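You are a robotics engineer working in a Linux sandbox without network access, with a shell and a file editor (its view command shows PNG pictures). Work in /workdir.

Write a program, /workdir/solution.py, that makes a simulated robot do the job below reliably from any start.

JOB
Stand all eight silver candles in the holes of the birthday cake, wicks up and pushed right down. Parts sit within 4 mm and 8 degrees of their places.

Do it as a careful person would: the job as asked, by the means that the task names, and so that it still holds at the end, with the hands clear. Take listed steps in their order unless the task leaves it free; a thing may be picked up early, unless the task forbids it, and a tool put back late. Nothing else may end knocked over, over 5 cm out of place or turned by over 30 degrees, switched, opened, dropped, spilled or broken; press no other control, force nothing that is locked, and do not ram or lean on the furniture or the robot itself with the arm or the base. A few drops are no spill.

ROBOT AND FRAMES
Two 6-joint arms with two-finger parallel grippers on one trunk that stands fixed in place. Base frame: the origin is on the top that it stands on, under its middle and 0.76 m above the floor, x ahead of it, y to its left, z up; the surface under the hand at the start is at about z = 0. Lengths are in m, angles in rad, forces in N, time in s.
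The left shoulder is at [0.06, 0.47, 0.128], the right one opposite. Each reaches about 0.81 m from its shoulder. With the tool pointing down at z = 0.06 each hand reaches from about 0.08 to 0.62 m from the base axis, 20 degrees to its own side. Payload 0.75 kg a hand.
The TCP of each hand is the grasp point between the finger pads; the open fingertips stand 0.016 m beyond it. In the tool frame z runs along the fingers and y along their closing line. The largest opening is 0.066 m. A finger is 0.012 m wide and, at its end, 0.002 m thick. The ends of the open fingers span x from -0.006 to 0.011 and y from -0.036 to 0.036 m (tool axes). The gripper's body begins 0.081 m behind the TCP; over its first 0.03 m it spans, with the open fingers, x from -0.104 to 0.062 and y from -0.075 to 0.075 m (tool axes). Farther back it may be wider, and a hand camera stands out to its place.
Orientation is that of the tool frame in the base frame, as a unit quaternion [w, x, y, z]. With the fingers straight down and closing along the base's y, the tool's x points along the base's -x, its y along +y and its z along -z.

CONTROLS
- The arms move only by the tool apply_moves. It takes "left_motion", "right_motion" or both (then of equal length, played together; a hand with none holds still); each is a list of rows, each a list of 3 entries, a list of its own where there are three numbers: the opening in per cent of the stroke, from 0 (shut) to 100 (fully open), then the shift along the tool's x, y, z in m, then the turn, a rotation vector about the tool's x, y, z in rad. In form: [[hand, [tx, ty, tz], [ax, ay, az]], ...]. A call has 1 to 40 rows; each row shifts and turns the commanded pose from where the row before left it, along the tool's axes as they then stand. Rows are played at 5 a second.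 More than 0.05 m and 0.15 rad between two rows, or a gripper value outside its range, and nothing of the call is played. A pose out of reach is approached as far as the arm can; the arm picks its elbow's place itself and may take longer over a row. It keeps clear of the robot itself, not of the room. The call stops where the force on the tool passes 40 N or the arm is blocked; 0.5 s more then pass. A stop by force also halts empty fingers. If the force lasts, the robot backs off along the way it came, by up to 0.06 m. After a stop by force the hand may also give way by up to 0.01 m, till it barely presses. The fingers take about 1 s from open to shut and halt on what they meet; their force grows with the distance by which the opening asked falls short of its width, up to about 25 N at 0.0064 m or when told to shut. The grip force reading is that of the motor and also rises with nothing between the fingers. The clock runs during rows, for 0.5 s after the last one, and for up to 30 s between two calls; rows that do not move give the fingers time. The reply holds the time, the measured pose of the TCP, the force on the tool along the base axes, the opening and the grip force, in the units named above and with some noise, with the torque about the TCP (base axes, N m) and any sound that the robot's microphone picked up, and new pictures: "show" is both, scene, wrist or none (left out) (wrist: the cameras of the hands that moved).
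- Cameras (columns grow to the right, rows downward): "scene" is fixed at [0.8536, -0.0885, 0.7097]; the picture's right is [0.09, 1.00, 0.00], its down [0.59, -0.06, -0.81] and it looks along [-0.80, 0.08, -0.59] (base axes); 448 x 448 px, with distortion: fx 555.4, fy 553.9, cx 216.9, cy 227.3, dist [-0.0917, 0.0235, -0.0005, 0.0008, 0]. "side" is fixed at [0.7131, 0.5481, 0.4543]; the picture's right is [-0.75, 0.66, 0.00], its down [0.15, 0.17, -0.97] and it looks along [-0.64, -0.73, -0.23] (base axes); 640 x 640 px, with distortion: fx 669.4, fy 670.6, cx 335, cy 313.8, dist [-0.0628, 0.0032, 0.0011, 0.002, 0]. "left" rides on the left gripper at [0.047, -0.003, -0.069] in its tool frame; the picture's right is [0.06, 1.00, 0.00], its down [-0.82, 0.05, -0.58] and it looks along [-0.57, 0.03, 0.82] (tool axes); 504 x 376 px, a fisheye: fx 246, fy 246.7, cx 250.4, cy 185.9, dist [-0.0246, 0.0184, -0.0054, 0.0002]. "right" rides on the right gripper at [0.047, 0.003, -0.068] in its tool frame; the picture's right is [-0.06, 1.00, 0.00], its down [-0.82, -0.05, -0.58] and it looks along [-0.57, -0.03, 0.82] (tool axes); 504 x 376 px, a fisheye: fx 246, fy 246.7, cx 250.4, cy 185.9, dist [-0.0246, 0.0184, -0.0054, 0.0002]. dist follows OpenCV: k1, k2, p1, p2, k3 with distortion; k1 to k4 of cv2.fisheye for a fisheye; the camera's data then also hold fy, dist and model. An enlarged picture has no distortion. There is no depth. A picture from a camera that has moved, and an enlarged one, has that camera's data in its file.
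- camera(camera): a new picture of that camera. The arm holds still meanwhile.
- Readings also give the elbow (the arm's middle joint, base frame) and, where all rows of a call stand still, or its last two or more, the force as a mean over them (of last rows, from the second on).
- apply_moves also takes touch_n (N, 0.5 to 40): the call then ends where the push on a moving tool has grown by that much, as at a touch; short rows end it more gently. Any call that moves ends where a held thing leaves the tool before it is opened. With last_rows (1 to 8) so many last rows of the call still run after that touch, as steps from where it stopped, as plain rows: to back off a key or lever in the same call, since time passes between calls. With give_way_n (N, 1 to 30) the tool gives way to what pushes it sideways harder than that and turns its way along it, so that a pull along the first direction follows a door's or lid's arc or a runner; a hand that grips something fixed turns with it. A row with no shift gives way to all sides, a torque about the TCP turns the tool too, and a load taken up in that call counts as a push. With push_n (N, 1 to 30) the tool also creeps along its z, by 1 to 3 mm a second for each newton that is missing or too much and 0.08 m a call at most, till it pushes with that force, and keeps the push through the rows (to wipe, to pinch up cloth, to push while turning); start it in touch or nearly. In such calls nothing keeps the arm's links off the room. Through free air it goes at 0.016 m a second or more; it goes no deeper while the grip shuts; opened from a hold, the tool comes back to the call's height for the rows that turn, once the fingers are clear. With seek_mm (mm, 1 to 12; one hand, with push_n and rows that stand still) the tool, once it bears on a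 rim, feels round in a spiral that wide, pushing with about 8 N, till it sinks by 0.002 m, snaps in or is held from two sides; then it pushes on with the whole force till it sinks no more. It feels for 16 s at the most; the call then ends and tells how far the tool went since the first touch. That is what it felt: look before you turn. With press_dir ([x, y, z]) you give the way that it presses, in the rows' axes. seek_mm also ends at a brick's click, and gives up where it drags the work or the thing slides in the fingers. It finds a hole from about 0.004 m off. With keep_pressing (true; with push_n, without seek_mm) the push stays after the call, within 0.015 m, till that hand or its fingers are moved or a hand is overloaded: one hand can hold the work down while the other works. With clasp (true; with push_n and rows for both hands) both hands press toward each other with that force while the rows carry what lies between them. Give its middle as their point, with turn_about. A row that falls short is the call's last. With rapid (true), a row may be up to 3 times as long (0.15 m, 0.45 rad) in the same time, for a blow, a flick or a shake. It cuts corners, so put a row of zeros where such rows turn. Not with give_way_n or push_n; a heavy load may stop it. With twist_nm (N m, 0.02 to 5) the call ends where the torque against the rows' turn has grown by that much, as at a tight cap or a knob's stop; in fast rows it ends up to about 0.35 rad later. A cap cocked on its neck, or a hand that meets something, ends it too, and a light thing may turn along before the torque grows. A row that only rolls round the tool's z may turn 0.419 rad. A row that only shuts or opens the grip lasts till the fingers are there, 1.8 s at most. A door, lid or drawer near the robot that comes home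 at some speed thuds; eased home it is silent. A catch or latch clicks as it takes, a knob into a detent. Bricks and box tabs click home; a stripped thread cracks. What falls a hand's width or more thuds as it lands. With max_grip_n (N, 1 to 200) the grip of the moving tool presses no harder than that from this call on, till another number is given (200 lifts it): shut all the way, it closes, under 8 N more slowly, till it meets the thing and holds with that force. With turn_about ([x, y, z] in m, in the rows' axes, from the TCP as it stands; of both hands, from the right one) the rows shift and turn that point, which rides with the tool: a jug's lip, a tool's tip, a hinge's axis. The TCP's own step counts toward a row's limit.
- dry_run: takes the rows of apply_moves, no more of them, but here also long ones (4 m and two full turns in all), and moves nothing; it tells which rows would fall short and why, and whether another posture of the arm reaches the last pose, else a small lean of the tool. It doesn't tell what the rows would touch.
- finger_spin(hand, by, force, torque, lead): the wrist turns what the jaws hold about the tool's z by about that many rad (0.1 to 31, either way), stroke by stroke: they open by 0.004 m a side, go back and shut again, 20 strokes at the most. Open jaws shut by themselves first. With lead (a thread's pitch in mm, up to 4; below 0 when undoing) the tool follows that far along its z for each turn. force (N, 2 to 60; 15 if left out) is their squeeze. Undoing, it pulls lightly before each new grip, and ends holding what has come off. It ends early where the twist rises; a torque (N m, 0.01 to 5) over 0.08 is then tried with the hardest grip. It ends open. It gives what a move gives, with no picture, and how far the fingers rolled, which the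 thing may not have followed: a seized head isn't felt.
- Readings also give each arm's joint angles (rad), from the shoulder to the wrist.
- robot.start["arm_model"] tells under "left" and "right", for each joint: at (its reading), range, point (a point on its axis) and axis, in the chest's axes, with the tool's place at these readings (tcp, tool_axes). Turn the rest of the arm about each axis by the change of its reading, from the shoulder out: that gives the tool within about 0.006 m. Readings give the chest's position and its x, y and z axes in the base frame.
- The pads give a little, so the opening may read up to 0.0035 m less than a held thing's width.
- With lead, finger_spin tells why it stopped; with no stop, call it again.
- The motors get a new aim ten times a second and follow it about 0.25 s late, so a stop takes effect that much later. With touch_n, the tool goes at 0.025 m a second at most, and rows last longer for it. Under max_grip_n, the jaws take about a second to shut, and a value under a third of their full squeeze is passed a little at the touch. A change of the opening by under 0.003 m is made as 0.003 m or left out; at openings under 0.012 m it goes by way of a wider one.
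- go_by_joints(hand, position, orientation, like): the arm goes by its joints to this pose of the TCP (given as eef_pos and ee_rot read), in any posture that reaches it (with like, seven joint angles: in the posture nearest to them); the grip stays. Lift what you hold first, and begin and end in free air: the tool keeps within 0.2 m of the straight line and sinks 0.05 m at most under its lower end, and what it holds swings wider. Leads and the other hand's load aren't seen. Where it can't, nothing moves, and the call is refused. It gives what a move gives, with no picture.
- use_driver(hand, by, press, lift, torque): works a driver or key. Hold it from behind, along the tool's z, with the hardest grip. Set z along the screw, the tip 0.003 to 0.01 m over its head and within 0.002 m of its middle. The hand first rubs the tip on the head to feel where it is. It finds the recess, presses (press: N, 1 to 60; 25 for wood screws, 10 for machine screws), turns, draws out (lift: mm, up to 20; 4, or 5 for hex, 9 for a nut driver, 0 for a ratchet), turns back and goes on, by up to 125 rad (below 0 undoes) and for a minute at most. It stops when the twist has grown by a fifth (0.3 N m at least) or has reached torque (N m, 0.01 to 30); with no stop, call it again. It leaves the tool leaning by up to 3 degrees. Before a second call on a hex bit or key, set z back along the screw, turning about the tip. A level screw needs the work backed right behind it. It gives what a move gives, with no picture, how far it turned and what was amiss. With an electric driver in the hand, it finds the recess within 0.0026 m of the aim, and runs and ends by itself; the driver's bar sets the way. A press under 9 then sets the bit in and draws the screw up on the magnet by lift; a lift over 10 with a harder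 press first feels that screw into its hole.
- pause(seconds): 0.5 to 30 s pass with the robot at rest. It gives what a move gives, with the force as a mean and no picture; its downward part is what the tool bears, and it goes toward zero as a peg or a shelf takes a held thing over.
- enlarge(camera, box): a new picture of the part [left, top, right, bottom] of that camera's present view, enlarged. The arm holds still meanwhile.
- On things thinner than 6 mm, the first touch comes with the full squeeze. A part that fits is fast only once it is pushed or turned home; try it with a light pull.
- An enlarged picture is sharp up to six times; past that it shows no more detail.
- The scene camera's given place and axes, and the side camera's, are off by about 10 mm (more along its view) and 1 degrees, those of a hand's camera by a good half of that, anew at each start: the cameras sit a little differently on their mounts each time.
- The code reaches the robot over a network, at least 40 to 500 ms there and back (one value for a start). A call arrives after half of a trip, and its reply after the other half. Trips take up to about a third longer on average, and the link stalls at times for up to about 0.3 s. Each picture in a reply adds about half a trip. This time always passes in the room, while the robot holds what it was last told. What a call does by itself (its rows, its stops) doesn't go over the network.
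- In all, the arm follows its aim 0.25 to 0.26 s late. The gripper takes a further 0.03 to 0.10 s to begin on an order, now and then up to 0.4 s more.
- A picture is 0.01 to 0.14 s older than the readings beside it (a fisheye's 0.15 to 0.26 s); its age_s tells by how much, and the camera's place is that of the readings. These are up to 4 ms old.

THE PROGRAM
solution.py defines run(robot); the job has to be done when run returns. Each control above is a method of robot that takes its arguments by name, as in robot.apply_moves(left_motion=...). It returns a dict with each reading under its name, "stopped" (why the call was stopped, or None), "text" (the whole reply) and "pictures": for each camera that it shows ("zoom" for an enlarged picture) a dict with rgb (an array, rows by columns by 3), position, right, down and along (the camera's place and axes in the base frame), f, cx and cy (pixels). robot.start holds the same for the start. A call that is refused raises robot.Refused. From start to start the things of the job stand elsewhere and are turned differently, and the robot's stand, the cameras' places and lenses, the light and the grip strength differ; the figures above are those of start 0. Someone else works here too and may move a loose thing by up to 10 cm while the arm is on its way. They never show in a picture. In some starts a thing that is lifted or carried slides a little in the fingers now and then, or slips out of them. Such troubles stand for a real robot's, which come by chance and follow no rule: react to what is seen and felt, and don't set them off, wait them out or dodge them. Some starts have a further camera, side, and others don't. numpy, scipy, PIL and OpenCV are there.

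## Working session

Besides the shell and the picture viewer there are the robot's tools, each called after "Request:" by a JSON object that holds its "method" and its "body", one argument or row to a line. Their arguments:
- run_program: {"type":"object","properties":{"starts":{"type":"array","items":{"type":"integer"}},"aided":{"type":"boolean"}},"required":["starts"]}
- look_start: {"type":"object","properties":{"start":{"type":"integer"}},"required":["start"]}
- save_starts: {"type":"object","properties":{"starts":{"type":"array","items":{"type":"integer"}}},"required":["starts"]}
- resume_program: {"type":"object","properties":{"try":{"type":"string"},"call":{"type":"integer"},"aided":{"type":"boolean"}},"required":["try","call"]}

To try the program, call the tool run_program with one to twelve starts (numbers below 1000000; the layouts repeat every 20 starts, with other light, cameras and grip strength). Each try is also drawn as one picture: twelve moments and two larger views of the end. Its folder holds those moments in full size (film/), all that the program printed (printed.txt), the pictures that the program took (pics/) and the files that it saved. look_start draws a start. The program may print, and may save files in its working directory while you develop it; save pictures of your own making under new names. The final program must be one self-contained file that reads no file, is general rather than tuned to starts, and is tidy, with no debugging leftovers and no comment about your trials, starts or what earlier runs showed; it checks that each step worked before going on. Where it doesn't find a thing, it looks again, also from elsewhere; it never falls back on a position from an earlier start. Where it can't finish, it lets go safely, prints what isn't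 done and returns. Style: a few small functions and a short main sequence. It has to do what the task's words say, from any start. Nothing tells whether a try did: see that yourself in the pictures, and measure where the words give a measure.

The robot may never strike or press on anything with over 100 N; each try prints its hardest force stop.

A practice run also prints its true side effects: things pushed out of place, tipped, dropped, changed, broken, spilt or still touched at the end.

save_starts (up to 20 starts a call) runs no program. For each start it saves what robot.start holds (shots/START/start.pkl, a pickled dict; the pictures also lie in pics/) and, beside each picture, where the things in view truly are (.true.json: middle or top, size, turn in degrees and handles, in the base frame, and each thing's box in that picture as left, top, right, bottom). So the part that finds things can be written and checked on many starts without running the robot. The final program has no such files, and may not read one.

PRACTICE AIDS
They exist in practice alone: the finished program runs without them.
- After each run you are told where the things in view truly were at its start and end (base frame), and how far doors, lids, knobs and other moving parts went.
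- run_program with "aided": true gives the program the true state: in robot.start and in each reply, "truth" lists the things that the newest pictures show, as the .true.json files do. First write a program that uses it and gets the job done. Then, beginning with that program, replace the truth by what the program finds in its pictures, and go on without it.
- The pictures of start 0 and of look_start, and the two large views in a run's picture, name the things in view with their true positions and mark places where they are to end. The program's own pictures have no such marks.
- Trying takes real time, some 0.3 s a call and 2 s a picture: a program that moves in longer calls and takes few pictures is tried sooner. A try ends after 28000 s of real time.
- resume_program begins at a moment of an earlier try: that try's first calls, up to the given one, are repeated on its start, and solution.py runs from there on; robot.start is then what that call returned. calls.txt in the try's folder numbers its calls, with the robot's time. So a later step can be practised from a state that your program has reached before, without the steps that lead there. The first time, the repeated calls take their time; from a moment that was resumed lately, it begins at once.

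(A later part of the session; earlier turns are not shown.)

View /workdir/viz/end_76.png

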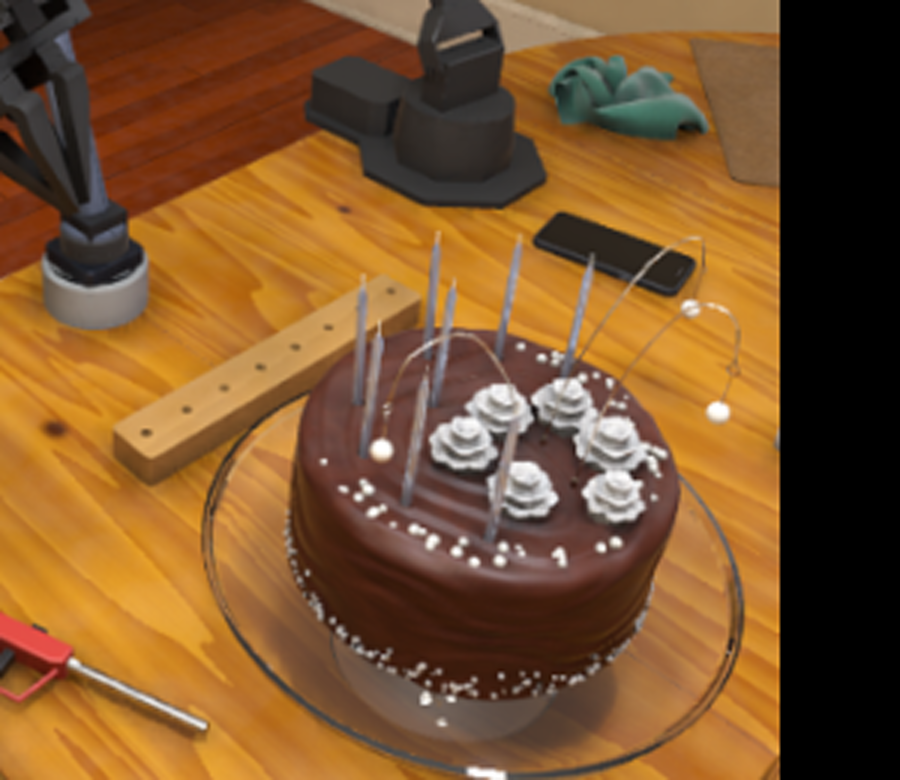

